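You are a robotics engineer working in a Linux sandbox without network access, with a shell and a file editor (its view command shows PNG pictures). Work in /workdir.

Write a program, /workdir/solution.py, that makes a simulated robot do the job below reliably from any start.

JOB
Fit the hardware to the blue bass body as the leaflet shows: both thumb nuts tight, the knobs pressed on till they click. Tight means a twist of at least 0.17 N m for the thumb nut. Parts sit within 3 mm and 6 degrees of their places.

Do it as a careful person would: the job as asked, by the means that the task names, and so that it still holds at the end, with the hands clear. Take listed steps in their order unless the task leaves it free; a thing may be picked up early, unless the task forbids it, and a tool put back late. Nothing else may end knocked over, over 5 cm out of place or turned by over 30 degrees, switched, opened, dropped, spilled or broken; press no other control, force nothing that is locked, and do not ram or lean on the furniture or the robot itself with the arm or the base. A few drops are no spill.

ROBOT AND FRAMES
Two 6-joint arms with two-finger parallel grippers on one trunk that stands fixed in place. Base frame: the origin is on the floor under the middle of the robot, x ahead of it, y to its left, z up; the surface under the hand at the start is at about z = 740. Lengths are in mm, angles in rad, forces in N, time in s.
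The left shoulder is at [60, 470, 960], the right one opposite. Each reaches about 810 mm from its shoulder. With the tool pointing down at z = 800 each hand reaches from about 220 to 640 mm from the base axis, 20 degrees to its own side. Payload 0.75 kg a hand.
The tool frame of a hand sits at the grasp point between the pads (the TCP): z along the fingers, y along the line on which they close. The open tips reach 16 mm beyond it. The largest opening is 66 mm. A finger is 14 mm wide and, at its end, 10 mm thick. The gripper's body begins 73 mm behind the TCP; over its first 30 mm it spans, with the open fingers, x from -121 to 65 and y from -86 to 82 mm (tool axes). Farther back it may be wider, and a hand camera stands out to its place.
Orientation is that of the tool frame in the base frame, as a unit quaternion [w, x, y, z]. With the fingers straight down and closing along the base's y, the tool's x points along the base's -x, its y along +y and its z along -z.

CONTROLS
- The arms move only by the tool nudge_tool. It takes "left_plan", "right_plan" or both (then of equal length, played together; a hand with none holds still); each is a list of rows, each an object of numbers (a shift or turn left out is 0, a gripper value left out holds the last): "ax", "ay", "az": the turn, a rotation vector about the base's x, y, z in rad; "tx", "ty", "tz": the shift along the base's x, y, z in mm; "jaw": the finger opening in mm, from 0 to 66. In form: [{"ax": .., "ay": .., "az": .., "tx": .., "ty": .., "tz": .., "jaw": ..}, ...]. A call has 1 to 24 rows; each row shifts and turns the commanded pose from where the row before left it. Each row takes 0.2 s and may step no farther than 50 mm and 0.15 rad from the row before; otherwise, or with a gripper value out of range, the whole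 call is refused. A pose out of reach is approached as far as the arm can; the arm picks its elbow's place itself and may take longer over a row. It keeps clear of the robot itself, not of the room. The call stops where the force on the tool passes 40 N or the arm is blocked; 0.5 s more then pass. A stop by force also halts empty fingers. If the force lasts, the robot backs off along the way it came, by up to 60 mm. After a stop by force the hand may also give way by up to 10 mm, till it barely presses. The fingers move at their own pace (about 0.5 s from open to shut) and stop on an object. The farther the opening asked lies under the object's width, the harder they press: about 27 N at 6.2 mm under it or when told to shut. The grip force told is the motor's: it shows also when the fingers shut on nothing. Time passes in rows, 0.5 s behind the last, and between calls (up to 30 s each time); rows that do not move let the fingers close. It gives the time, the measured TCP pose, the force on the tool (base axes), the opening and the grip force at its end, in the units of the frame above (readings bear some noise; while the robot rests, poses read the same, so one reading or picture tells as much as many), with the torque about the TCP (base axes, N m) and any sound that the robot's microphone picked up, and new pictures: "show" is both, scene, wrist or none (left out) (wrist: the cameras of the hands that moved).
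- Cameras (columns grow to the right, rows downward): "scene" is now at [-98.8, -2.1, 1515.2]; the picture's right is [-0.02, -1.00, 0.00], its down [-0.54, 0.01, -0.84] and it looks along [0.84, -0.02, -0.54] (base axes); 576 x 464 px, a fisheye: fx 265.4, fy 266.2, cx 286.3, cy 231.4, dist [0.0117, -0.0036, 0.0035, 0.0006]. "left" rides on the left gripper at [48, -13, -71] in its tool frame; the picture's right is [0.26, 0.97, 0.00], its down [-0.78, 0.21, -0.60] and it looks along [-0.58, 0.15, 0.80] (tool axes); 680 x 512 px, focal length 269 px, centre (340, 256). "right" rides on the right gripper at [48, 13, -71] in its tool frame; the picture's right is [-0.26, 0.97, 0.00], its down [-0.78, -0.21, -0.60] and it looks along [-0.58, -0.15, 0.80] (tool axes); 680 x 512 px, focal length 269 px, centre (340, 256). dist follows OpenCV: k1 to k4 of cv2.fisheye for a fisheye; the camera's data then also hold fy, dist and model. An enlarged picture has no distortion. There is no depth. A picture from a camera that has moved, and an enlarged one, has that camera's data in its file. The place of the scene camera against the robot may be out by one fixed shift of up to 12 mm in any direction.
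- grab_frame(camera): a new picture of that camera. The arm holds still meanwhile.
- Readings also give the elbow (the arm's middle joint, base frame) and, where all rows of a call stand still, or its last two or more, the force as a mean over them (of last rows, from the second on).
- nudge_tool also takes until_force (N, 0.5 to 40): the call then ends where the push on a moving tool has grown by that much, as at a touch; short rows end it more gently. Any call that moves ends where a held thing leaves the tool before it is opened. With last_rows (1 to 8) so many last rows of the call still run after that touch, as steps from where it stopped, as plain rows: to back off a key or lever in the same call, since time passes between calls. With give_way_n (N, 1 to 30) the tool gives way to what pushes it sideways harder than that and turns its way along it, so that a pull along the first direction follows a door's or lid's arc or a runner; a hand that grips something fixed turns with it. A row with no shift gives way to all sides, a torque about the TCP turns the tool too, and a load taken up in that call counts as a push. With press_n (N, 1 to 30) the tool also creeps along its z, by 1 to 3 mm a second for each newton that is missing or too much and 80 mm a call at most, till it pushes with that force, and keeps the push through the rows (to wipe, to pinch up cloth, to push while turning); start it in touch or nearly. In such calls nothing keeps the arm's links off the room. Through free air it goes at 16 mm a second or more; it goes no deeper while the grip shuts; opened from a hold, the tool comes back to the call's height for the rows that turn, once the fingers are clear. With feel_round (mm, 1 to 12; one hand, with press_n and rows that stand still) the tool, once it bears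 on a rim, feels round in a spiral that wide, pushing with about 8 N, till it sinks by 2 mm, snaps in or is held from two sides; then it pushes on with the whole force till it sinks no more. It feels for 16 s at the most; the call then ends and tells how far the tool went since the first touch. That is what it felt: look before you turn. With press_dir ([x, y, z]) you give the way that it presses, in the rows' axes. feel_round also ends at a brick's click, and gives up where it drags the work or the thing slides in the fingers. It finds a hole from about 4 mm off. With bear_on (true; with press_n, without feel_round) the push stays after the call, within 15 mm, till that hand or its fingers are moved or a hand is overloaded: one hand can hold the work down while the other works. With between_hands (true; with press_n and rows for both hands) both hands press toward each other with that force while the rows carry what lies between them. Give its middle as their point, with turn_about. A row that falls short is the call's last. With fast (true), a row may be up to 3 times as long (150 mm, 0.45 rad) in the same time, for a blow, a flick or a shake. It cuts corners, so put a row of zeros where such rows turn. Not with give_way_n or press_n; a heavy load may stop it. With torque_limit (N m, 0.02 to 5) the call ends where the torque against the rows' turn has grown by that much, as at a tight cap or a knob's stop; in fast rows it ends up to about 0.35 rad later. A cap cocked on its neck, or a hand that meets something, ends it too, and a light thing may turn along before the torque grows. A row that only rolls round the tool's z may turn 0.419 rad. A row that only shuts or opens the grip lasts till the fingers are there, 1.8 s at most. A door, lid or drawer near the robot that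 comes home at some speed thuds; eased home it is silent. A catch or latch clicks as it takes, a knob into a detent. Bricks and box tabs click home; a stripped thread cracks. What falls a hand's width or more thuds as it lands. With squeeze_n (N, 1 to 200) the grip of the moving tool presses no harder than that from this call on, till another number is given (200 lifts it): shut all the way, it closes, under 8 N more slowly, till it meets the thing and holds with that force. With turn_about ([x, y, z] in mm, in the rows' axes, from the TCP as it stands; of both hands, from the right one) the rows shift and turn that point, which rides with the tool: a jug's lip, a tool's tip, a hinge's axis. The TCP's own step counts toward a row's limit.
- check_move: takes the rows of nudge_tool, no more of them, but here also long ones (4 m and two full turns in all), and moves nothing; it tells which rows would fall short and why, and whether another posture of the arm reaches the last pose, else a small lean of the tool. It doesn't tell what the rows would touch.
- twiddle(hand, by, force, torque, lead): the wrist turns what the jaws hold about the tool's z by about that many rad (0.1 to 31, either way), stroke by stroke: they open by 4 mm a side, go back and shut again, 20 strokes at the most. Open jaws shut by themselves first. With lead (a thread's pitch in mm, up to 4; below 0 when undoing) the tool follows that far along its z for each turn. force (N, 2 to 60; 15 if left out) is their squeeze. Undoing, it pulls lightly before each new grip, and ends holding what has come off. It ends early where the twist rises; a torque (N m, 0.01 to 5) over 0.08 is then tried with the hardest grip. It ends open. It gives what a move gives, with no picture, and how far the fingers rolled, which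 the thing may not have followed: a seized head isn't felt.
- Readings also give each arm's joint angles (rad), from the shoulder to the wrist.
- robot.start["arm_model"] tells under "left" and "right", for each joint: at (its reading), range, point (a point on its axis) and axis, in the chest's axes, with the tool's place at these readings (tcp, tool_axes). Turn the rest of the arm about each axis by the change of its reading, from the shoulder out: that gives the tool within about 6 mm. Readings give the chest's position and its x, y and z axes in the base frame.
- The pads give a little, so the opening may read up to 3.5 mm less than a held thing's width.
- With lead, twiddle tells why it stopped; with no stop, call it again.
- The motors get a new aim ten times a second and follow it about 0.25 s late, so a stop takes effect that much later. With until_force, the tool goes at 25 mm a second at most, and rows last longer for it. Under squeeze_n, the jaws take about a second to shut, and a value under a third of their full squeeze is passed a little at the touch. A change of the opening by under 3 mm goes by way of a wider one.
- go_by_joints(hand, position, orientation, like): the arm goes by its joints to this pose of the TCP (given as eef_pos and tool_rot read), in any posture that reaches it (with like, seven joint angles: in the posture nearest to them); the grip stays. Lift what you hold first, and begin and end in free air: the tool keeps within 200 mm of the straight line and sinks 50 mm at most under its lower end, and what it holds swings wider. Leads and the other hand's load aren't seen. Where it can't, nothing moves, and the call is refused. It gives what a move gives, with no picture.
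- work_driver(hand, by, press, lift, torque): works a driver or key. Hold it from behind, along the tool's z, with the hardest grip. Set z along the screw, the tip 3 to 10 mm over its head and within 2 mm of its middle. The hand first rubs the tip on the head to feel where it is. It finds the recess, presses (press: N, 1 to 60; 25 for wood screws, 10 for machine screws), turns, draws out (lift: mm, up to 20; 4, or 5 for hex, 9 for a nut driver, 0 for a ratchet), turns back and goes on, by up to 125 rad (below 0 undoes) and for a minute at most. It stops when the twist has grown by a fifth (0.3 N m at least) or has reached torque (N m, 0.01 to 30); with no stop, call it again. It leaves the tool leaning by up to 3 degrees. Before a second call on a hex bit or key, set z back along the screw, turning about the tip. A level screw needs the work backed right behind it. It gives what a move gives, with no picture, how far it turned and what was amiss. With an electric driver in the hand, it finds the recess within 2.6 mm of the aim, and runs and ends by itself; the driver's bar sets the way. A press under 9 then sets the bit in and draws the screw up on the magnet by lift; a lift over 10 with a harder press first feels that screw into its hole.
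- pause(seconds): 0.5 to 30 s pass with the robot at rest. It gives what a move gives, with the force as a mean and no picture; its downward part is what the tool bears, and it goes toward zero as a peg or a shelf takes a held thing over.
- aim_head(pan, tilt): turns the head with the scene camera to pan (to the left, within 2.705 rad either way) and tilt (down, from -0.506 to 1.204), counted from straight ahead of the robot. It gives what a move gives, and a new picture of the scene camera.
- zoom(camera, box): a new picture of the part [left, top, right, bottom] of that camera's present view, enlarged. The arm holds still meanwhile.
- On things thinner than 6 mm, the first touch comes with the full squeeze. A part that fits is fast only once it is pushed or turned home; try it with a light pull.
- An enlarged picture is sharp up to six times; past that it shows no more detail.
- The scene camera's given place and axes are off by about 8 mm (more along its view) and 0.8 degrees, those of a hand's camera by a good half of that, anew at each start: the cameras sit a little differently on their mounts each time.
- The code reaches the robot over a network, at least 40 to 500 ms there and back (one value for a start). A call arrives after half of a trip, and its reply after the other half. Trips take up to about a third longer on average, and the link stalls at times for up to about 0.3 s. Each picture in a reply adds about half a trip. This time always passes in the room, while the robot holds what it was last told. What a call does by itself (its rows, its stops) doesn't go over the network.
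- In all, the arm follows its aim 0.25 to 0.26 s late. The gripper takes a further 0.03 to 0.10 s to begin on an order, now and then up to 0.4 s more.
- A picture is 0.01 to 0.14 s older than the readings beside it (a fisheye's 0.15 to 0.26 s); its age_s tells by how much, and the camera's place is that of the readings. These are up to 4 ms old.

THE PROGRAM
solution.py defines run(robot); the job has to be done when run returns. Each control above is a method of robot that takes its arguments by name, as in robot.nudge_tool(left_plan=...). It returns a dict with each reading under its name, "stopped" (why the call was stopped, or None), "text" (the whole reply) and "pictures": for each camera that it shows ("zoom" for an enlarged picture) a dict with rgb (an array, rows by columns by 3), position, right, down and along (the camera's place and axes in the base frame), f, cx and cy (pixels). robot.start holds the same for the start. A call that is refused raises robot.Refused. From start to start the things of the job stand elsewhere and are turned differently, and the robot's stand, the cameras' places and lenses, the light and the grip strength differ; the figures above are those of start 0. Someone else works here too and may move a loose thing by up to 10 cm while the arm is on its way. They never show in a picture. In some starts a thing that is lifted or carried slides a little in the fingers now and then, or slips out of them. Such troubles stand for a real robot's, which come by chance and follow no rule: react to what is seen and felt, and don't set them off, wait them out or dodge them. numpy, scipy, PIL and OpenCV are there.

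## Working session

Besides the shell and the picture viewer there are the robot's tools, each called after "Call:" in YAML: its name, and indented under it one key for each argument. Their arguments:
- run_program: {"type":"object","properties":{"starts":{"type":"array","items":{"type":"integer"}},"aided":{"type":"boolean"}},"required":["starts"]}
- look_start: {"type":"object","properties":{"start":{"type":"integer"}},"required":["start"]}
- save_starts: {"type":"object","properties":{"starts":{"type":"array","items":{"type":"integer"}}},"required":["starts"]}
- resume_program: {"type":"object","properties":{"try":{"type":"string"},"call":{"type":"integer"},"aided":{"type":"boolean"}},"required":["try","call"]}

Start 0 reads:
time: 0.0
left_eef_pos: [364.4, 203.7, 984.6]
left_tool_rot: [-0.005, 0.002, 1.0, 0.005]
left_ft_force: [0.2, 0.1, 0.6]
left_wrist_torque: [0.03, 0.01, 0.01]
left_gripper_width: 66.2
left_grasp_force: 0.1
left_joint angles: [0.719, 0.185, 0.0, 1.587, 0.0, 1.388, 0.716]
left_elbow: [143.1, 396.1, 1242.0]
right_eef_pos: [272.7, -93.7, 1054.5]
right_tool_rot: [-0.004, -0.003, 1.0, -0.005]
right_ft_force: [0.0, -0.6, -0.6]
right_wrist_torque: [0.02, -0.01, 0.0]
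right_gripper_width: 65.8
right_grasp_force: 0.0
right_joint angles: [1.056, 0.264, 0.0, 1.241, 0.002, 1.651, 1.051]
right_elbow: [128.8, -353.0, 1235.2]
chest position: [0.1, -0.1, 960.0]
chest axes: [[1.0, 0.0, 0.0], [0.0, 1.0, 0.0], [0.0, 0.0, 1.0]]
head pan, tilt: [-0.019, 0.571]
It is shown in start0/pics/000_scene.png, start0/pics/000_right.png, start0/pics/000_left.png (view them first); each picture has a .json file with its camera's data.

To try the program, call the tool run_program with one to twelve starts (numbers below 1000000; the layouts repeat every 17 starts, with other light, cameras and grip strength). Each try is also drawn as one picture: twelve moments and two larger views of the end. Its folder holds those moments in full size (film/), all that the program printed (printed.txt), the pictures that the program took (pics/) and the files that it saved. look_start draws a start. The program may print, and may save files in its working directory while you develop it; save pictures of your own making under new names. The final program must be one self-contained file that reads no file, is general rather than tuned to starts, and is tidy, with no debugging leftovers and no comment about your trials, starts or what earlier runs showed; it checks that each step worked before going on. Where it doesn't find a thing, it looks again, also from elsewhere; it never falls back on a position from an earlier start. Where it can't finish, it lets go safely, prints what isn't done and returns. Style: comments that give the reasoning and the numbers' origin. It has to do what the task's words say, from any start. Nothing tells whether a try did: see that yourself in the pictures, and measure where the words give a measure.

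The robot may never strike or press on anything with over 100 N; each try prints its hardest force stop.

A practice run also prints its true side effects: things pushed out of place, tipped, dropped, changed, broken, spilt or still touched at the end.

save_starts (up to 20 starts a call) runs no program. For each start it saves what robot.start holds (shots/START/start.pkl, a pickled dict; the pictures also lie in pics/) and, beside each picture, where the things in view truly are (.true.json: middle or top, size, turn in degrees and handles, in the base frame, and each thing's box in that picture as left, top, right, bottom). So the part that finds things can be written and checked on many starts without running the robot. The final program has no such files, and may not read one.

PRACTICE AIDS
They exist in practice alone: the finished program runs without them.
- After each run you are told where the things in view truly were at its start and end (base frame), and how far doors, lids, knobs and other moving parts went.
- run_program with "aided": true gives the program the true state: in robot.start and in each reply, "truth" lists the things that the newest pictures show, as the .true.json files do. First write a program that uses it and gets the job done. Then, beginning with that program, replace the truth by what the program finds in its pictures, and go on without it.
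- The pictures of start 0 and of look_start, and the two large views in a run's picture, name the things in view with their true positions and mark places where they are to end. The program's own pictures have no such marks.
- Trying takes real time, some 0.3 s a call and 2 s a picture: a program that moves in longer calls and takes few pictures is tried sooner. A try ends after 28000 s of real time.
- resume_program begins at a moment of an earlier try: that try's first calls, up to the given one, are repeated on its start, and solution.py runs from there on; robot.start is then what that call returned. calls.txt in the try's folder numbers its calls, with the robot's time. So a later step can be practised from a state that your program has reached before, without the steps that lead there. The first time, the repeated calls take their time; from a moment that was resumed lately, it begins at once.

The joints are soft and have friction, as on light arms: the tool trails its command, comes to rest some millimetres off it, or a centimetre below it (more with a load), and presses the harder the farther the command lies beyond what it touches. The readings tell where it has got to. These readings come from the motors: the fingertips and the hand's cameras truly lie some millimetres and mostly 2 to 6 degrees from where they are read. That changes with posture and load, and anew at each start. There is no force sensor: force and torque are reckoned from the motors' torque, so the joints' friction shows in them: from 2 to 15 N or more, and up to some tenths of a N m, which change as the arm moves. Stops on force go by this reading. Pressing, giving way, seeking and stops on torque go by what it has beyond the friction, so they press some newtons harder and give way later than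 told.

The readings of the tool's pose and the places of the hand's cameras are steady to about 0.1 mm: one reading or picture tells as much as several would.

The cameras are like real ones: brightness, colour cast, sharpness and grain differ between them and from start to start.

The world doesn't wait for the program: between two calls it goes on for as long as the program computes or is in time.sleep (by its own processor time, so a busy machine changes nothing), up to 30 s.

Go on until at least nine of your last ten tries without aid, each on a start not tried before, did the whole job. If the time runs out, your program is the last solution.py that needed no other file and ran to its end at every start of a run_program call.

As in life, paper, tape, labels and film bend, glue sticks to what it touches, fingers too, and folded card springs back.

```bash
cd /workdir; ls -laR . | head -50; for f in start0/pics/*.json; do echo $f; cat $f; echo; done; nproc; free -g; python3 -V
```

```text
.:
total 16
drwxr-xr-x  4 agent agent 4096 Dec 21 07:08 .
drwxr-xr-x 22 root  root  4096 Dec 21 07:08 ..
drwxr-xr-x  2 agent agent 4096 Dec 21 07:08 pics
drwxr-xr-x  3 agent agent 4096 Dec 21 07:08 start0

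./pics:
total 8
drwxr-xr-x 2 agent agent 4096 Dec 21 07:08 .
drwxr-xr-x 4 agent agent 4096 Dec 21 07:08 ..

./start0:
total 12
drwxr-xr-x 3 agent agent 4096 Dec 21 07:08 .
drwxr-xr-x 4 agent agent 4096 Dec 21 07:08 ..
drwxr-xr-x 2 agent agent 4096 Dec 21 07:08 pics

./start0/pics:
total 1216
drwxr-xr-x 2 agent agent   4096 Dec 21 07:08 .
drwxr-xr-x 3 agent agent   4096 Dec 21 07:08 ..
-rw-r--r-- 1 agent agent    193 Jan  1  1970 000_left.json
-rw-r--r-- 1 agent agent 466596 Jan  1  1970 000_left.png
-rw-r--r-- 1 agent agent    197 Jan  1  1970 000_right.json
-rw-r--r-- 1 agent agent 428259 Jan  1  1970 000_right.png
-rw-r--r-- 1 agent agent    271 Jan  1  1970 000_scene.json
-rw-r--r-- 1 agent agent 326436 Jan  1  1970 000_scene.png
start0/pics/000_left.json
{"position": [317.3, 189.7, 1056.1], "right": [-0.2519, 0.9677, 0.0144], "down": [0.783, 0.1951, 0.5906], "along": [0.5688, 0.16, -0.8068], "f": 268.9, "cx": 340.0, "cy": 256.0, "age_s": 0.031}
start0/pics/000_right.json
{"position": [224.8, -80.9, 1126.8], "right": [0.2522, 0.9676, -0.0109], "down": [0.7808, -0.1968, 0.5929], "along": [0.5715, -0.158, -0.8052], "f": 268.9, "cx": 340.0, "cy": 256.0, "age_s": 0.022}
start0/pics/000_scene.json
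{"position": [-98.8, -2.1, 1515.2], "right": [-0.0188, -0.9998, 0.0], "down": [-0.5407, 0.0101, -0.8412], "along": [0.841, -0.0158, -0.5408], "f": 265.4, "cx": 286.3, "cy": 231.4, "fy": 266.2, "dist": [0.0117, -0.0036, 0.0035, 0.0006], "model": "fisheye", "age_s": 0.185}
2
               total        used        free      shared  buff/cache   available
Mem:               3           0           3           0           0           3
Swap:              0           0           0
Python 3.13.15
```

View /workdir/start0/pics/000_scene.png

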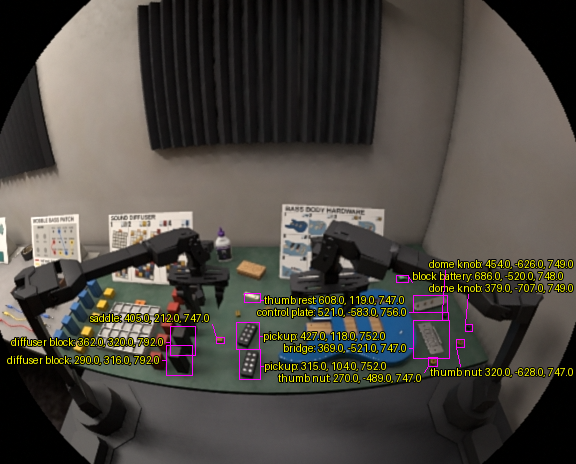

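View /workdir/start0/pics/000_right.png

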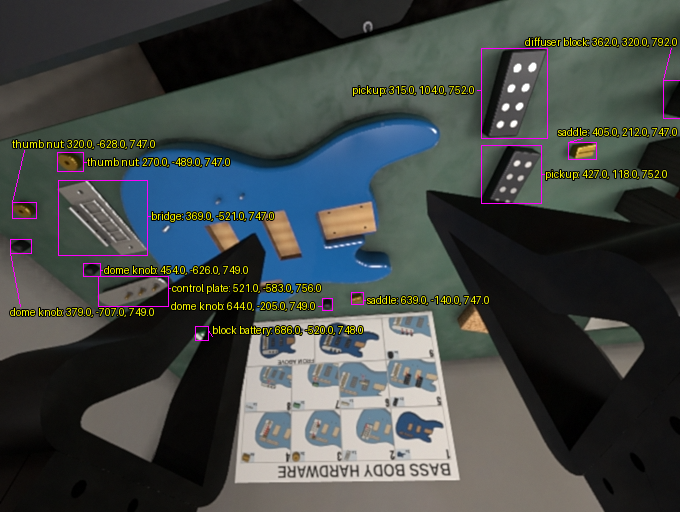

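View /workdir/start0/pics/000_left.png

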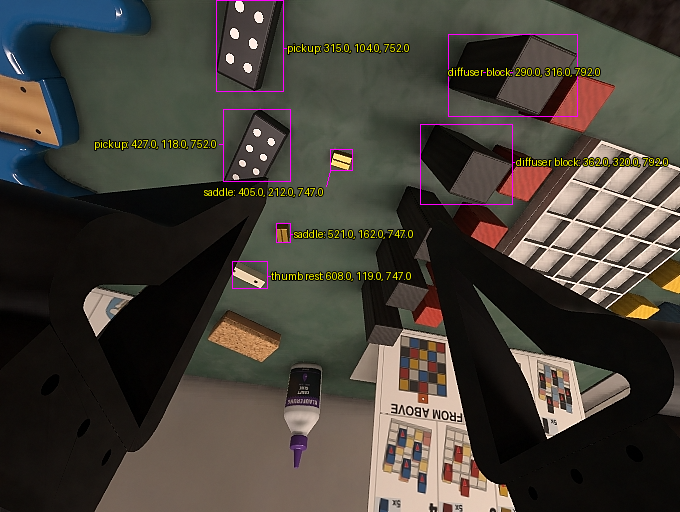

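Call:
save_starts:
  starts: [0,1,2,3,4,5,6,7,8,9,10,11,12,13,14,15,16]

```text
shots/0: start.pkl, pics/000_scene.true.json, pics/000_right.true.json, pics/000_left.true.json
shots/1: start.pkl, pics/000_scene.true.json, pics/000_right.true.json, pics/000_left.true.json
shots/2: start.pkl, pics/000_scene.true.json, pics/000_right.true.json, pics/000_left.true.json
shots/3: start.pkl, pics/000_scene.true.json, pics/000_right.true.json, pics/000_left.true.json
shots/4: start.pkl, pics/000_scene.true.json, pics/000_right.true.json, pics/000_left.true.json
shots/5: start.pkl, pics/000_scene.true.json, pics/000_right.true.json, pics/000_left.true.json
shots/6: start.pkl, pics/000_scene.true.json, pics/000_right.true.json, pics/000_left.true.json
shots/7: start.pkl, pics/000_scene.true.json, pics/000_right.true.json, pics/000_left.true.json
shots/8: start.pkl, pics/000_scene.true.json, pics/000_right.true.json, pics/000_left.true.json
shots/9: start.pkl, pics/000_scene.true.json, pics/000_right.true.json, pics/000_left.true.json
shots/10: start.pkl, pics/000_scene.true.json, pics/000_right.true.json, pics/000_left.true.json
shots/11: start.pkl, pics/000_scene.true.json, pics/000_right.true.json, pics/000_left.true.json
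shots/12: start.pkl, pics/000_scene.true.json, pics/000_right.true.json, pics/000_left.true.json
shots/13: start.pkl, pics/000_scene.true.json, pics/000_right.true.json, pics/000_left.true.json
shots/14: start.pkl, pics/000_scene.true.json, pics/000_right.true.json, pics/000_left.true.json
shots/15: start.pkl, pics/000_scene.true.json, pics/000_right.true.json, pics/000_left.true.json
shots/16: start.pkl, pics/000_scene.true.json, pics/000_right.true.json, pics/000_left.true.json
```

```bash
cd /workdir; ls shots/0 shots/0/pics; cat shots/0/pics/000_scene.true.json; echo; cat shots/0/pics/000_right.true.json; echo; python3 -c "
import pickle
s=pickle.load(open('shots/0/start.pkl','rb'))
for k,v in s.items():
    if k=='pictures':
        for c,p in v.items(): print(c,{a:(b.shape if hasattr(b,'shape') else b) for a,b in p.items()})
    else: print(k,':',v)
"; pip list 2>/dev/null
```

```text
shots/0:
pics
start.pkl

shots/0/pics:
000_left.json
000_left.png
000_left.true.json
000_right.json
000_right.png
000_right.true.json
000_scene.json
000_scene.png
000_scene.true.json
{"time_s": 0.0, "things": [{"name": "pickup", "centre": [315.0, 104.0, 752.0], "size": [38.0, 89.0, 25.0], "yaw": -99.0, "tilt": 0, "foot_top_z": [740.0, 765.0], "box": [239, 349, 260, 379]}, {"name": "pickup", "centre": [427.0, 118.0, 752.0], "size": [38.0, 89.0, 25.0], "yaw": 71.0, "tilt": 0, "foot_top_z": [740.0, 765.0], "box": [236, 322, 259, 349]}, {"name": "bridge", "centre": [369.0, -521.0, 747.0], "size": [56.0, 136.0, 15.0], "yaw": -89.0, "tilt": 0, "foot_top_z": [740.0, 755.0], "box": [413, 320, 449, 358]}, {"name": "saddle", "centre": [521.0, 162.0, 747.0], "size": [22.0, 15.0, 15.0], "yaw": -165.0, "tilt": 0, "foot_top_z": [740.0, 755.0]}, {"name": "saddle", "centre": [639.0, -140.0, 747.0],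 "size": [22.0, 15.0, 15.0], "yaw": 98.0, "tilt": 0, "foot_top_z": [740.0, 755.0]}, {"name": "saddle", "centre": [405.0, 212.0, 747.0], "size": [22.0, 15.0, 15.0], "yaw": 88.0, "tilt": 0, "foot_top_z": [740.0, 755.0], "box": [216, 337, 224, 343]}, {"name": "block battery", "centre": [686.0, -520.0, 748.0], "size": [48.0, 26.0, 17.0], "yaw": -81.0, "tilt": 0, "foot_top_z": [740.0, 757.0], "box": [396, 275, 408, 282]}, {"name": "control plate", "centre": [521.0, -583.0, 756.0], "size": [170.0, 40.0, 31.0], "yaw": -82.0, "tilt": 0, "foot_top_z": [740.0, 771.0], "box": [413, 295, 447, 312]}, {"name": "thumb rest", "centre": [608.0, 119.0, 747.0], "size": [60.0, 16.0, 15.0], "yaw": -111.0, "tilt": 0, "foot_top_z": [740.0, 755.0], "box": [244, 293, 260, 302]}, {"name": "thumb nut", "centre": [320.0, -628.0, 747.0], "size": [24.0, 24.0, 15.0], "yaw": -109.0, "tilt": 0, "foot_top_z": [740.0, 755.0], "box": [456, 339, 464, 347]}, {"name": "thumb nut", "centre": [270.0, -489.0, 747.0], "size": [24.0, 24.0, 15.0], "yaw": -87.0, "tilt": 0, "foot_top_z": [740.0, 755.0], "box": [428, 357, 437, 366]}, {"name": "dome knob", "centre": [644.0, -205.0, 749.0], "size": [20.0, 20.0, 19.0], "yaw": 176.0, "tilt": 0, "foot_top_z": [740.0, 759.0]}, {"name": "dome knob", "centre": [379.0, -707.0, 749.0], "size": [20.0, 20.0, 19.0], "yaw": 175.0, "tilt": 0, "foot_top_z": [740.0, 759.0], "box": [465, 324, 472, 331]}, {"name": "dome knob", "centre": [454.0, -626.0, 749.0], "size": [20.0, 20.0, 19.0], "yaw": -139.0, "tilt": 0, "foot_top_z": [740.0, 759.0], "box": [442, 312, 448, 320]}, {"name": "diffuser block", "centre": [362.0, 320.0, 792.0], "size": [38.0, 38.0, 105.0], "yaw": -92.0, "tilt": 0, "foot_top_z": [740.0, 845.0], "box": [170, 326, 195, 355]}, {"name": "diffuser block", "centre": [290.0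, 316.0, 792.0], "size": [38.0, 38.0, 105.0], "yaw": -91.0, "tilt": 0, "foot_top_z": [740.0, 845.0], "box": [166, 345, 192, 375]}]}
{"time_s": 0.0, "things": [{"name": "pickup", "centre": [315.0, 104.0, 752.0], "size": [38.0, 89.0, 25.0], "yaw": -99.0, "tilt": 0, "foot_top_z": [740.0, 765.0], "box": [481, 48, 547, 138]}, {"name": "pickup", "centre": [427.0, 118.0, 752.0], "size": [38.0, 89.0, 25.0], "yaw": 71.0, "tilt": 0, "foot_top_z": [740.0, 765.0], "box": [481, 145, 541, 203]}, {"name": "bridge", "centre": [369.0, -521.0, 747.0], "size": [56.0, 136.0, 15.0], "yaw": -89.0, "tilt": 0, "foot_top_z": [740.0, 755.0], "box": [58, 180, 147, 255]}, {"name": "saddle", "centre": [521.0, 162.0, 747.0], "size": [22.0, 15.0, 15.0], "yaw": -165.0, "tilt": 0, "foot_top_z": [740.0, 755.0]}, {"name": "saddle", "centre": [639.0, -140.0, 747.0], "size": [22.0, 15.0, 15.0], "yaw": 98.0, "tilt": 0, "foot_top_z": [740.0, 755.0], "box": [351, 292, 363, 304]}, {"name": "saddle", "centre": [405.0, 212.0, 747.0], "size": [22.0, 15.0, 15.0], "yaw": 88.0, "tilt": 0, "foot_top_z": [740.0, 755.0], "box": [568, 142, 596, 159]}, {"name": "block battery", "centre": [686.0, -520.0, 748.0], "size": [48.0, 26.0, 17.0], "yaw": -81.0, "tilt": 0, "foot_top_z": [740.0, 757.0], "box": [195, 326, 208, 340]}, {"name": "control plate", "centre": [521.0, -583.0, 756.0], "size": [170.0, 40.0, 31.0], "yaw": -82.0, "tilt": 0, "foot_top_z": [740.0, 771.0], "box": [98, 276, 168, 306]}, {"name": "thumb rest", "centre": [608.0, 119.0, 747.0], "size": [60.0, 16.0, 15.0], "yaw": -111.0, "tilt": 0, "foot_top_z": [740.0, 755.0]}, {"name": "thumb nut", "centre": [320.0, -628.0, 747.0], "size": [24.0, 24.0, 15.0], "yaw": -109.0, "tilt": 0, "foot_top_z": [740.0, 755.0], "box": [12, 202, 36, 218]}, {"name": "thumb nut", "centre":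 [270.0, -489.0, 747.0], "size": [24.0, 24.0, 15.0], "yaw": -87.0, "tilt": 0, "foot_top_z": [740.0, 755.0], "box": [57, 152, 83, 171]}, {"name": "dome knob", "centre": [644.0, -205.0, 749.0], "size": [20.0, 20.0, 19.0], "yaw": 176.0, "tilt": 0, "foot_top_z": [740.0, 759.0], "box": [322, 298, 332, 310]}, {"name": "dome knob", "centre": [379.0, -707.0, 749.0], "size": [20.0, 20.0, 19.0], "yaw": 175.0, "tilt": 0, "foot_top_z": [740.0, 759.0], "box": [10, 239, 31, 253]}, {"name": "dome knob", "centre": [454.0, -626.0, 749.0], "size": [20.0, 20.0, 19.0], "yaw": -139.0, "tilt": 0, "foot_top_z": [740.0, 759.0], "box": [83, 263, 100, 276]}, {"name": "diffuser block", "centre": [362.0, 320.0, 792.0], "size": [38.0, 38.0, 105.0], "yaw": -92.0, "tilt": 0, "foot_top_z": [740.0, 845.0], "box": [663, 80, 680, 118]}, {"name": "diffuser block", "centre": [290.0, 316.0, 792.0], "size": [38.0, 38.0, 105.0], "yaw": -91.0, "tilt": 0, "foot_top_z": [740.0, 845.0]}]}
stopped : None
text : time: 0.0
left_eef_pos: [364.4, 203.7, 984.6]
left_tool_rot: [-0.005, 0.002, 1.0, 0.005]
left_ft_force: [0.2, 0.1, 0.6]
left_wrist_torque: [0.03, 0.01, 0.01]
left_gripper_width: 66.2
left_grasp_force: 0.1
left_joint angles: [0.719, 0.185, 0.0, 1.587, 0.0, 1.388, 0.716]
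left_elbow: [143.1, 396.1, 1242.0]
right_eef_pos: [272.7, -93.7, 1054.5]
right_tool_rot: [-0.004, -0.003, 1.0, -0.005]
right_ft_force: [0.0, -0.6, -0.6]
right_wrist_torque: [0.02, -0.01, 0.0]
right_gripper_width: 65.8
right_grasp_force: 0.0
right_joint angles: [1.056, 0.264, 0.0, 1.241, 0.002, 1.651, 1.051]
right_elbow: [128.8, -353.0, 1235.2]
chest position: [0.1, -0.1, 960.0]
chest axes: [[1.0, 0.0, 0.0], [0.0, 1.0, 0.0], [0.0, 0.0, 1.0]]
head pan, tilt: [-0.019, 0.571]
time : 0.0
left_eef_pos : [364.4, 203.7, 984.6]
left_tool_rot : [-0.005, 0.002, 1.0, 0.005]
left_ft_force : [0.2, 0.1, 0.6]
left_wrist_torque : [0.03, 0.01, 0.01]
left_gripper_width : 66.2
left_grasp_force : 0.1
left_joint angles : [0.719, 0.185, 0.0, 1.587, 0.0, 1.388, 0.716]
left_elbow : [143.1, 396.1, 1242.0]
right_eef_pos : [272.7, -93.7, 1054.5]
right_tool_rot : [-0.004, -0.003, 1.0, -0.005]
right_ft_force : [0.0, -0.6, -0.6]
right_wrist_torque : [0.02, -0.01, 0.0]
right_gripper_width : 65.8
right_grasp_force : 0.0
right_joint angles : [1.056, 0.264, 0.0, 1.241, 0.002, 1.651, 1.051]
right_elbow : [128.8, -353.0, 1235.2]
chest position : [0.1, -0.1, 960.0]
chest axes : [[1.0, 0.0, 0.0], [0.0, 1.0, 0.0], [0.0, 0.0, 1.0]]
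head pan, tilt : [-0.019, 0.571]
scene {'position': (3,), 'right': (3,), 'down': (3,), 'along': (3,), 'f': 265.4, 'cx': 286.3, 'cy': 231.4, 'fy': 266.2, 'dist': (4,), 'model': 'fisheye', 'age_s': 0.185, 'rgb': (464, 576, 3)}
right {'position': (3,), 'right': (3,), 'down': (3,), 'along': (3,), 'f': 268.9, 'cx': 340.0, 'cy': 256.0, 'age_s': 0.022, 'rgb': (512, 680, 3)}
left {'position': (3,), 'right': (3,), 'down': (3,), 'along': (3,), 'f': 268.9, 'cx': 340.0, 'cy': 256.0, 'age_s': 0.031, 'rgb': (512, 680, 3)}
arm_model : {'left': {'at': [0.71925, 0.18448, 0.0, 1.58633, -0.00035, 1.38719, 0.71524], 'range': [[-3.05433, 3.05433], [-1.81514, 1.22173], [0.0, 0.0], [0.03491, 3.10669], [-3.05433, 3.05433], [-1.8326, 2.19911], [-3.05433, 3.05433]], 'point': [[60.0, 470.0, -48.0], [60.0, 470.0, 0.0], [60.0, 470.0, 0.0], [145.4, 395.2, 284.0], [292.9, 266.0, 244.3], [366.6, 201.5, 224.4], [365.4, 202.6, 119.7]], 'axis': [[0.0, 0.0, -1.0], [0.6589, 0.7523, 0.0], [0.0, 0.0, 0.0], [0.6589, 0.7523, 0.0], [-0.7373, 0.6457, 0.1986], [0.6589, 0.7522, 0.0003], [0.012, -0.011, 0.9999]], 'slides': [False, False, False, False, False, False, False], 'tcp': [364.3, 203.7, 24.7], 'tool_axes': [[-0.9999, 0.0033, 0.0113], [0.0034, 0.9999, 0.0109], [-0.0112, 0.011, -0.9999]]}, 'right': {'at': [1.05523, 0.26354, 0.0, 1.24058, 0.00227, 1.65091, 1.04982], 'range': [[-3.05433, 3.05433], [-1.81514, 1.22173], [0.0, 0.0], [0.03491, 3.10669], [-3.05433, 3.05433], [-1.8326, 2.19911], [-3.05433, 3.05433]], 'point': [[60.0, -470.0, -48.1], [60.0, -470.0, 0.0], [60.0, -470.0, 0.0], [126.9, -352.0, 274.1], [225.3, -178.4, 287.5], [274.5, -91.6, 294.1], [273.6, -92.7, 189.4]], 'axis': [[0.0, 0.0, 1.0], [-0.87, 0.493, 0.0], [0.0, 0.0, 0.0], [-0.87, 0.493, 0.0], [0.4919, 0.8681, 0.0667], [-0.8701, 0.4929, 0.0023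], [-0.0086, -0.0105, -0.9999]], 'slides': [False, False, False, False, False, False, False], 'tcp': [272.8, -93.7, 94.4], 'tool_axes': [[-1.0, -0.0047, 0.0079], [-0.0048, 0.9999, -0.0105], [-0.0078, -0.0105, -0.9999]]}}
```

```bash
cd /workdir; cat > mont.py <<'E'
import sys
from PIL import Image, ImageDraw
def mont(files, out, cols=3, size=None, labels=None):
    ims=[Image.open(f).convert('RGB') if isinstance(f,str) else Image.fromarray(f) for f in files]
    if size: ims=[i.resize((size, int(size*i.height/i.width)), Image.LANCZOS) for i in ims]
    w=max(i.width for i in ims); h=max(i.height for i in ims)
    rows=(len(ims)+cols-1)//cols
    M=Image.new('RGB',(w*cols,h*rows))
    for k,i in enumerate(ims):
        M.paste(i,((k%cols)*w,(k//cols)*h))
        l = labels[k] if labels else (files[k] if isinstance(files[k],str) else str(k))
        ImageDraw.Draw(M).text(((k%cols)*w+3,(k//cols)*h+3),str(l)[-40:],fill=(255,255,0))
    M.save(out)
if __name__=='__main__':
    mont(sys.argv[4:],sys.argv[1],int(sys.argv[2]),int(sys.argv[3]) or None)
E
python3 - <<'E'
import pickle, numpy as np
from mont import mont
ims=[pickle.load(open(f'shots/{i}/start.pkl','rb'))['pictures']['scene']['rgb'][170:430] for i in range(17)]
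mont(ims,'pics/all_scene.png',3)
for i in range(17):
    s=pickle.load(open(f'shots/{i}/start.pkl','rb'))
    print(i,s['left_eef_pos'],s['right_eef_pos'],s['head pan, tilt'],s['pictures']['scene']['position'], s['chest position'], s['arm_model']['left']['point'][1], s['pictures']['left']['f'], s['pictures']['right']['f'])
E
```

```text
0 [364.4, 203.7, 984.6] [272.7, -93.7, 1054.5] [-0.019, 0.571] [ -98.8   -2.1 1515.2] [0.1, -0.1, 960.0] [60.0, 470.0, 0.0] 268.9 268.9
1 [369.8, 193.6, 993.8] [332.7, -116.1, 1023.2] [-0.175, 0.73] [-108.   -17.5 1498.7] [0.0, 0.2, 959.8] [60.0, 470.0, 0.0] 268.9 268.9
2 [314.8, 161.3, 1081.9] [328.1, -129.3, 996.6] [0.164, 1.201] [-143.8   10.5 1459.3] [0.0, 0.1, 960.1] [60.0, 470.0, 0.0] 268.9 268.9
3 [315.8, 158.5, 1063.8] [316.0, -157.9, 1040.9] [0.251, 1.201] [-144.9   15.9 1459.2] [0.0, 0.1, 960.1] [60.0, 470.0, 0.0] 268.9 268.9
4 [375.8, 180.7, 1014.3] [342.7, -80.9, 1009.9] [-0.473, 1.199] [-149.9  -29.3 1459.3] [-0.1, -0.0, 959.9] [60.0, 470.0, 0.0] 268.9 268.9
5 [298.5, 188.9, 1090.0] [342.4, -82.6, 1003.9] [-0.031, 0.682] [-104.    -3.3 1503.5] [-0.1, 0.1, 960.1] [60.0, 470.0, 0.0] 268.9 268.9
6 [330.5, 123.4, 1037.4] [324.1, -139.5, 1056.6] [-0.415, 0.773] [-117.4  -39.6 1494.3] [-0.3, -0.2, 960.0] [60.0, 470.0, 0.0] 268.9 268.9
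7 [353.6, 222.5, 1042.0] [346.2, -68.4, 1008.3] [-0.239, 0.846] [-116.4  -22.1 1487.3] [0.1, 0.0, 960.0] [60.0, 470.0, 0.0] 268.9 268.9
8 [310.4, 169.6, 1061.7] [329.3, -125.7, 988.3] [0.112, 1.185] [-142.     7.2 1460.2] [-0.1, 0.0, 960.0] [60.0, 470.0, 0.0] 268.9 268.9
9 [368.5, 195.4, 1021.5] [344.0, -73.7, 962.6] [-0.195, 0.593] [-101.9  -20.8 1512.8] [0.1, -0.1, 959.9] [60.0, 470.0, 0.0] 268.9 268.9
10 [363.8, 204.3, 1016.3] [323.7, -139.7, 994.7] [-0.024, 0.965] [-122.4   -2.2 1476.8] [-0.0, -0.1, 960.0] [60.0, 470.0, 0.0] 268.9 268.9
11 [323.8, 141.7, 1054.5] [327.3, -131.5, 992.9] [-0.405, 0.675] [-111.9  -40.6 1504.2] [-0.0, 0.0, 960.1] [60.0, 470.0, 0.0] 268.9 268.9
12 [360.4, 210.3, 1052.7] [344.7, -73.1, 1008.4] [-0.255, 0.641] [-105.2  -26.6 1507.9] [-0.1, -0.0, 959.9] [60.0, 470.0, 0.0] 268.9 268.9
13 [355.5, 218.9, 987.7] [399.0, -118.5, 963.5] [-0.607, 1.124] [-148.5  -40.7 1464.4] [-0.1, -0.1, 960.0] [60.0, 470.0, 0.0] 268.9 268.9
14 [321.6, 145.2, 1019.9] [323.8, -138.6, 1020.0] [-0.262, 0.723] [-109.5  -26.1 1499.4] [0.0, -0.1, 960.2] [60.0, 470.0, 0.0] 268.9 268.9
15 [340.9, 90.5, 1022.9] [315.6, -158.8, 1086.0] [-0.318, 1.044] [-132.7  -24.5 1470.4] [-0.1, 0.1, 960.0] [60.0, 470.0, 0.0] 268.9 268.9
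16 [358.5, 214.2, 1006.0] [343.0, -80.7, 1029.5] [-0.365, 0.614] [-107.7  -38.  1510.6] [-0.2, -0.0, 960.2] [60.0, 470.0, 0.0] 268.9 268.9
```

View /workdir/pics/all_scene.png

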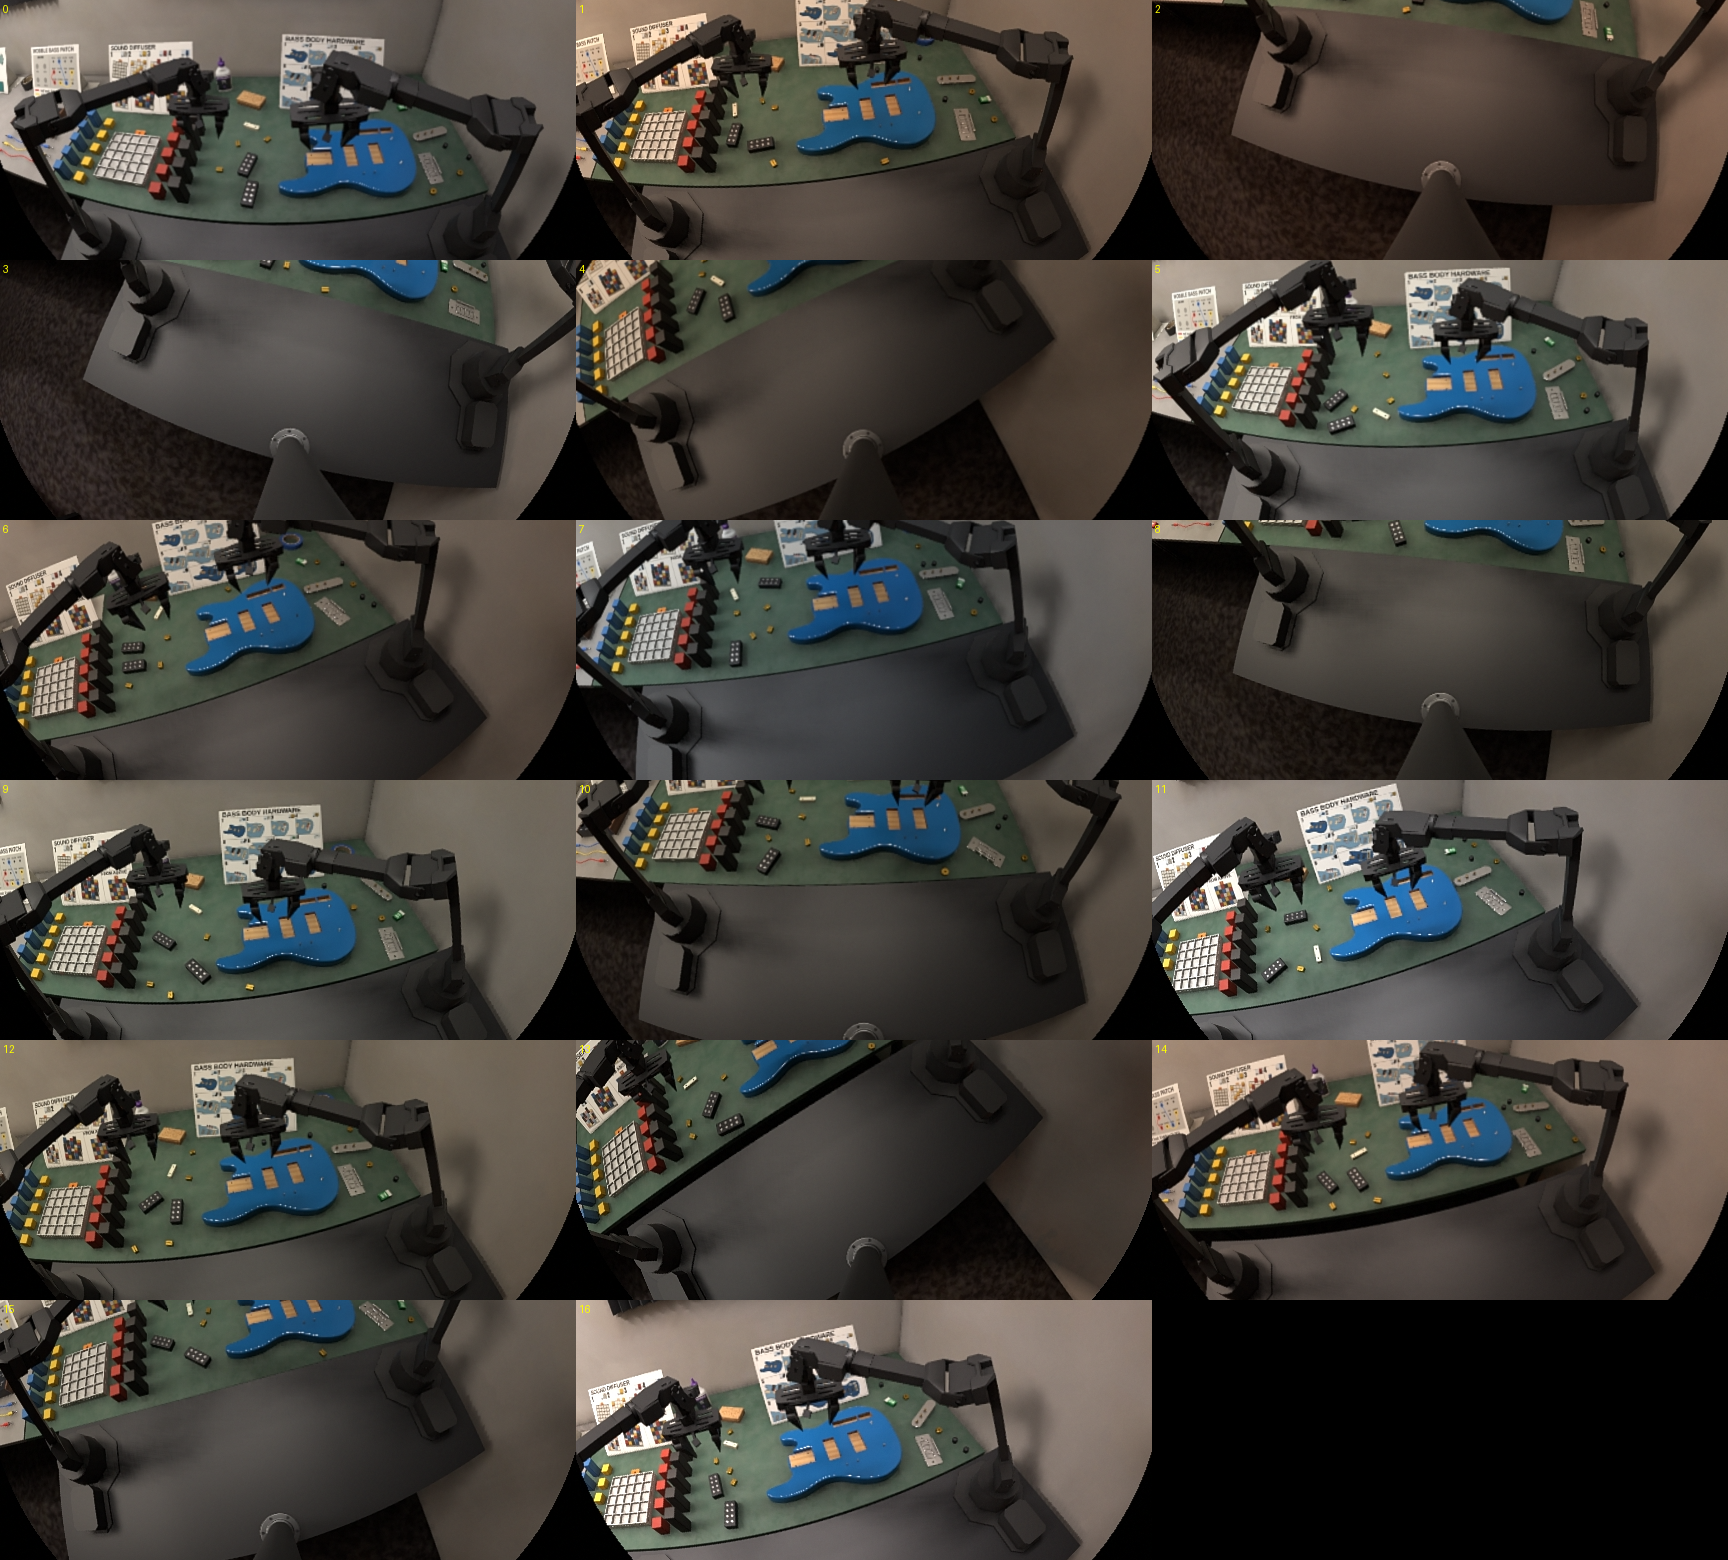

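```bash
cd /workdir; cat > solution.py <<'E'
import numpy as np
from PIL import Image
def run(robot):
    print(robot.start.get('truth'))
    def sv(r,n):
        Image.fromarray(r['pictures']['zoom']['rgb']).save(n+'.png')
        print(n,{k:v for k,v in r['pictures']['zoom'].items() if k!='rgb'}, r['pictures']['zoom']['rgb'].shape)
    sv(robot.zoom(camera='right',box=[225,300,465,490]),'leaf')
    for i,(x,y) in enumerate([(230,385),(340,385),(230,305),(340,305)]):
        sv(robot.zoom(camera='right',box=[x,y,x+125,y+95]),'leaf%d'%i)
    r=robot.zoom(camera='right',box=[110,100,400,320])
    sv(r,'body')
    print(r['text'])
    print(r.get('truth'))
E
```

```text
(no output)
```

Call:
run_program:
  starts: [0]
  aided: true

```text
start 0: the program ran to its end; ended at 3 s after 6 calls; force stops 0; side effects: none; picture: runs/002_start0/film.png
truly, at the start (base frame, mm): pickup middle [315.0, 104.0, 752.0], turned -99.0 degrees; pickup middle [427.0, 118.0, 752.0], turned 71.0 degrees; bridge middle [369.0, -521.0, 747.0], turned -89.0 degrees; saddle middle [521.0, 162.0, 747.0], turned -165.0 degrees; saddle middle [639.0, -140.0, 747.0], turned 98.0 degrees; saddle middle [405.0, 212.0, 747.0], turned 88.0 degrees; block battery middle [686.0, -520.0, 748.0], turned -81.0 degrees; control plate middle [521.0, -583.0, 756.0], turned -82.0 degrees; thumb rest middle [608.0, 119.0, 747.0], turned -111.0 degrees; thumb nut middle [320.0, -628.0, 747.0], turned -109.0 degrees; thumb nut middle [270.0, -489.0, 747.0], turned -87.0 degrees; dome knob middle [644.0, -205.0, 749.0], turned 176.0 degrees; dome knob middle [379.0, -707.0, 749.0], turned 175.0 degrees; dome knob middle [454.0, -626.0, 749.0], turned -139.0 degrees; diffuser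 block middle [362.0, 320.0, 792.0], turned -92.0 degrees; diffuser block middle [290.0, 316.0, 792.0], turned -91.0 degrees
truly, at the end (base frame, mm): pickup middle [315.0, 104.0, 752.0], turned -99.0 degrees; pickup middle [427.0, 118.0, 752.0], turned 71.0 degrees; bridge middle [369.0, -521.0, 747.0], turned -89.0 degrees; saddle middle [521.0, 162.0, 747.0], turned -165.0 degrees; saddle middle [639.0, -140.0, 747.0], turned 98.0 degrees; saddle middle [405.0, 212.0, 747.0], turned 88.0 degrees; block battery middle [686.0, -520.0, 748.0], turned -81.0 degrees; control plate middle [521.0, -583.0, 756.0], turned -82.0 degrees; thumb rest middle [608.0, 119.0, 747.0], turned -111.0 degrees; thumb nut middle [320.0, -628.0, 747.0], turned -109.0 degrees; thumb nut middle [270.0, -489.0, 747.0], turned -87.0 degrees; dome knob middle [644.0, -205.0, 749.0], turned 176.0 degrees; dome knob middle [379.0, -707.0, 749.0], turned 175.0 degrees; dome knob middle [454.0, -626.0, 749.0], turned -139.0 degrees; diffuser block middle [362.0, 320.0, 792.0], turned -92.0 degrees; diffuser block middle [290.0, 316.0, 792.0], turned -91.0 degrees
, 1126.9]), 'right': array([ 0.2522,  0.9676, -0.011 ]), 'down': array([ 0.7809, -0.1968,  0.5928]), 'along': array([ 0.5714, -0.158 , -0.8053]), 'f': 625.8, 'cx': 537.8, 'cy': 363.1, 'age_s': 0.021} (512, 680, 3)
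2.33 times; it has an f, cx and cy of its own
[{'name': 'pickup', 'centre': [315.0, 104.0, 752.0], 'size': [38.0, 89.0, 25.0], 'yaw': -99.0, 'tilt': 0, 'foot_top_z': [740.0, 765.0]}, {'name': 'pickup', 'centre': [427.0, 118.0, 752.0], 'size': [38.0, 89.0, 25.0], 'yaw': 71.0, 'tilt': 0, 'foot_top_z': [740.0, 765.0]}, {'name': 'bridge', 'centre': [369.0, -521.0, 747.0], 'size': [56.0, 136.0, 15.0], 'yaw': -89.0, 'tilt': 0, 'foot_top_z': [740.0, 755.0]}, {'name': 'saddle', 'centre': [521.0, 162.0, 747.0], 'size': [22.0, 15.0, 15.0], 'yaw': -165.0, 'tilt': 0, 'foot_top_z': [740.0, 755.0]}, {'name': 'saddle', 'centre': [639.0, -140.0, 747.0], 'size': [22.0, 15.0, 15.0], 'yaw': 98.0, 'tilt': 0, 'foot_top_z': [740.0, 755.0]}, {'name': 'saddle', 'centre': [405.0, 212.0, 747.0], 'size': [22.0, 15.0, 15.0], 'yaw': 88.0, 'tilt': 0, 'foot_top_z': [740.0, 755.0]}, {'name': 'block battery', 'centre': [686.0, -520.0, 748.0], 'size': [48.0, 26.0, 17.0], 'yaw': -81.0, 'tilt': 0, 'foot_top_z': [740.0, 757.0]}, {'name': 'control plate', 'centre': [521.0, -583.0, 756.0], 'size': [170.0, 40.0, 31.0], 'yaw': -82.0, 'tilt': 0, 'foot_top_z': [740.0, 771.0]}, {'name': 'thumb rest', 'centre': [608.0, 119.0, 747.0], 'size': [60.0, 16.0, 15.0], 'yaw': -111.0, 'tilt': 0, 'foot_top_z': [740.0, 755.0]}, {'name': 'thumb nut', 'centre': [320.0, -628.0, 747.0], 'size': [24.0, 24.0, 15.0], 'yaw': -109.0, 'tilt': 0, 'foot_top_z': [740.0, 755.0]}, {'name': 'thumb nut', 'centre': [270.0, -489.0, 747.0], 'size': [24.0, 24.0, 15.0], 'yaw': -87.0, 'tilt': 0, 'foot_top_z': [740.0, 755.0]}, {'name': 'dome knob', 'centre': [644.0, -205.0, 749.0], 'size': [20.0, 20.0, 19.0], 'yaw': 176.0, 'tilt': 0, 'foot_top_z': [740.0, 759.0]}, {'name': 'dome knob', 'centre': [379.0, -707.0, 749.0], 'size': [20.0, 20.0, 19.0], 'yaw':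 175.0, 'tilt': 0, 'foot_top_z': [740.0, 759.0]}, {'name': 'dome knob', 'centre': [454.0, -626.0, 749.0], 'size': [20.0, 20.0, 19.0], 'yaw': -139.0, 'tilt': 0, 'foot_top_z': [740.0, 759.0]}, {'name': 'diffuser block', 'centre': [362.0, 320.0, 792.0], 'size': [38.0, 38.0, 105.0], 'yaw': -92.0, 'tilt': 0, 'foot_top_z': [740.0, 845.0]}, {'name': 'diffuser block', 'centre': [290.0, 316.0, 792.0], 'size': [38.0, 38.0, 105.0], 'yaw': -91.0, 'tilt': 0, 'foot_top_z': [740.0, 845.0]}]
```

```bash
cd /workdir; ls -R runs/002_start0; cat runs/002_start0/calls.txt; cd runs/002_start0; python3 - <<'E'
from PIL import Image
import sys; sys.path.insert(0,'/workdir')
from mont import mont
import numpy as np
ims=[np.array(Image.open(f'leaf{i}.png').rotate(180)) for i in (1,0,3,2)]
mont(ims,'/workdir/pics/leaf.png',2)
Image.open('leaf.png').rotate(180).save('/workdir/pics/leaf_all.png')
E
```

```text
runs/002_start0:
body.png
calls.txt
film
film.png
leaf.png
leaf0.png
leaf1.png
leaf2.png
leaf3.png
pics
printed.txt
solution.py

runs/002_start0/film:
00_0s.png
01_0s.png
02_0s.png
03_0s.png
04_0s.png
05_0s.png
06_3s.png
07_3s.png
08_3s.png
09_3s.png
10_3s.png
11_3s.png

runs/002_start0/pics:
000_left.json
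000_left.png
000_right.json
000_right.png
000_scene.json
000_scene.png
001_zoom.json
001_zoom.png
002_zoom.json
002_zoom.png
003_zoom.json
003_zoom.png
004_zoom.json
004_zoom.png
005_zoom.json
005_zoom.png
006_zoom.json
006_zoom.png
1 0.1 s zoom
2 0.7 s zoom
3 1.2 s zoom
4 1.7 s zoom
5 2.2 s zoom
6 2.7 s zoom
```

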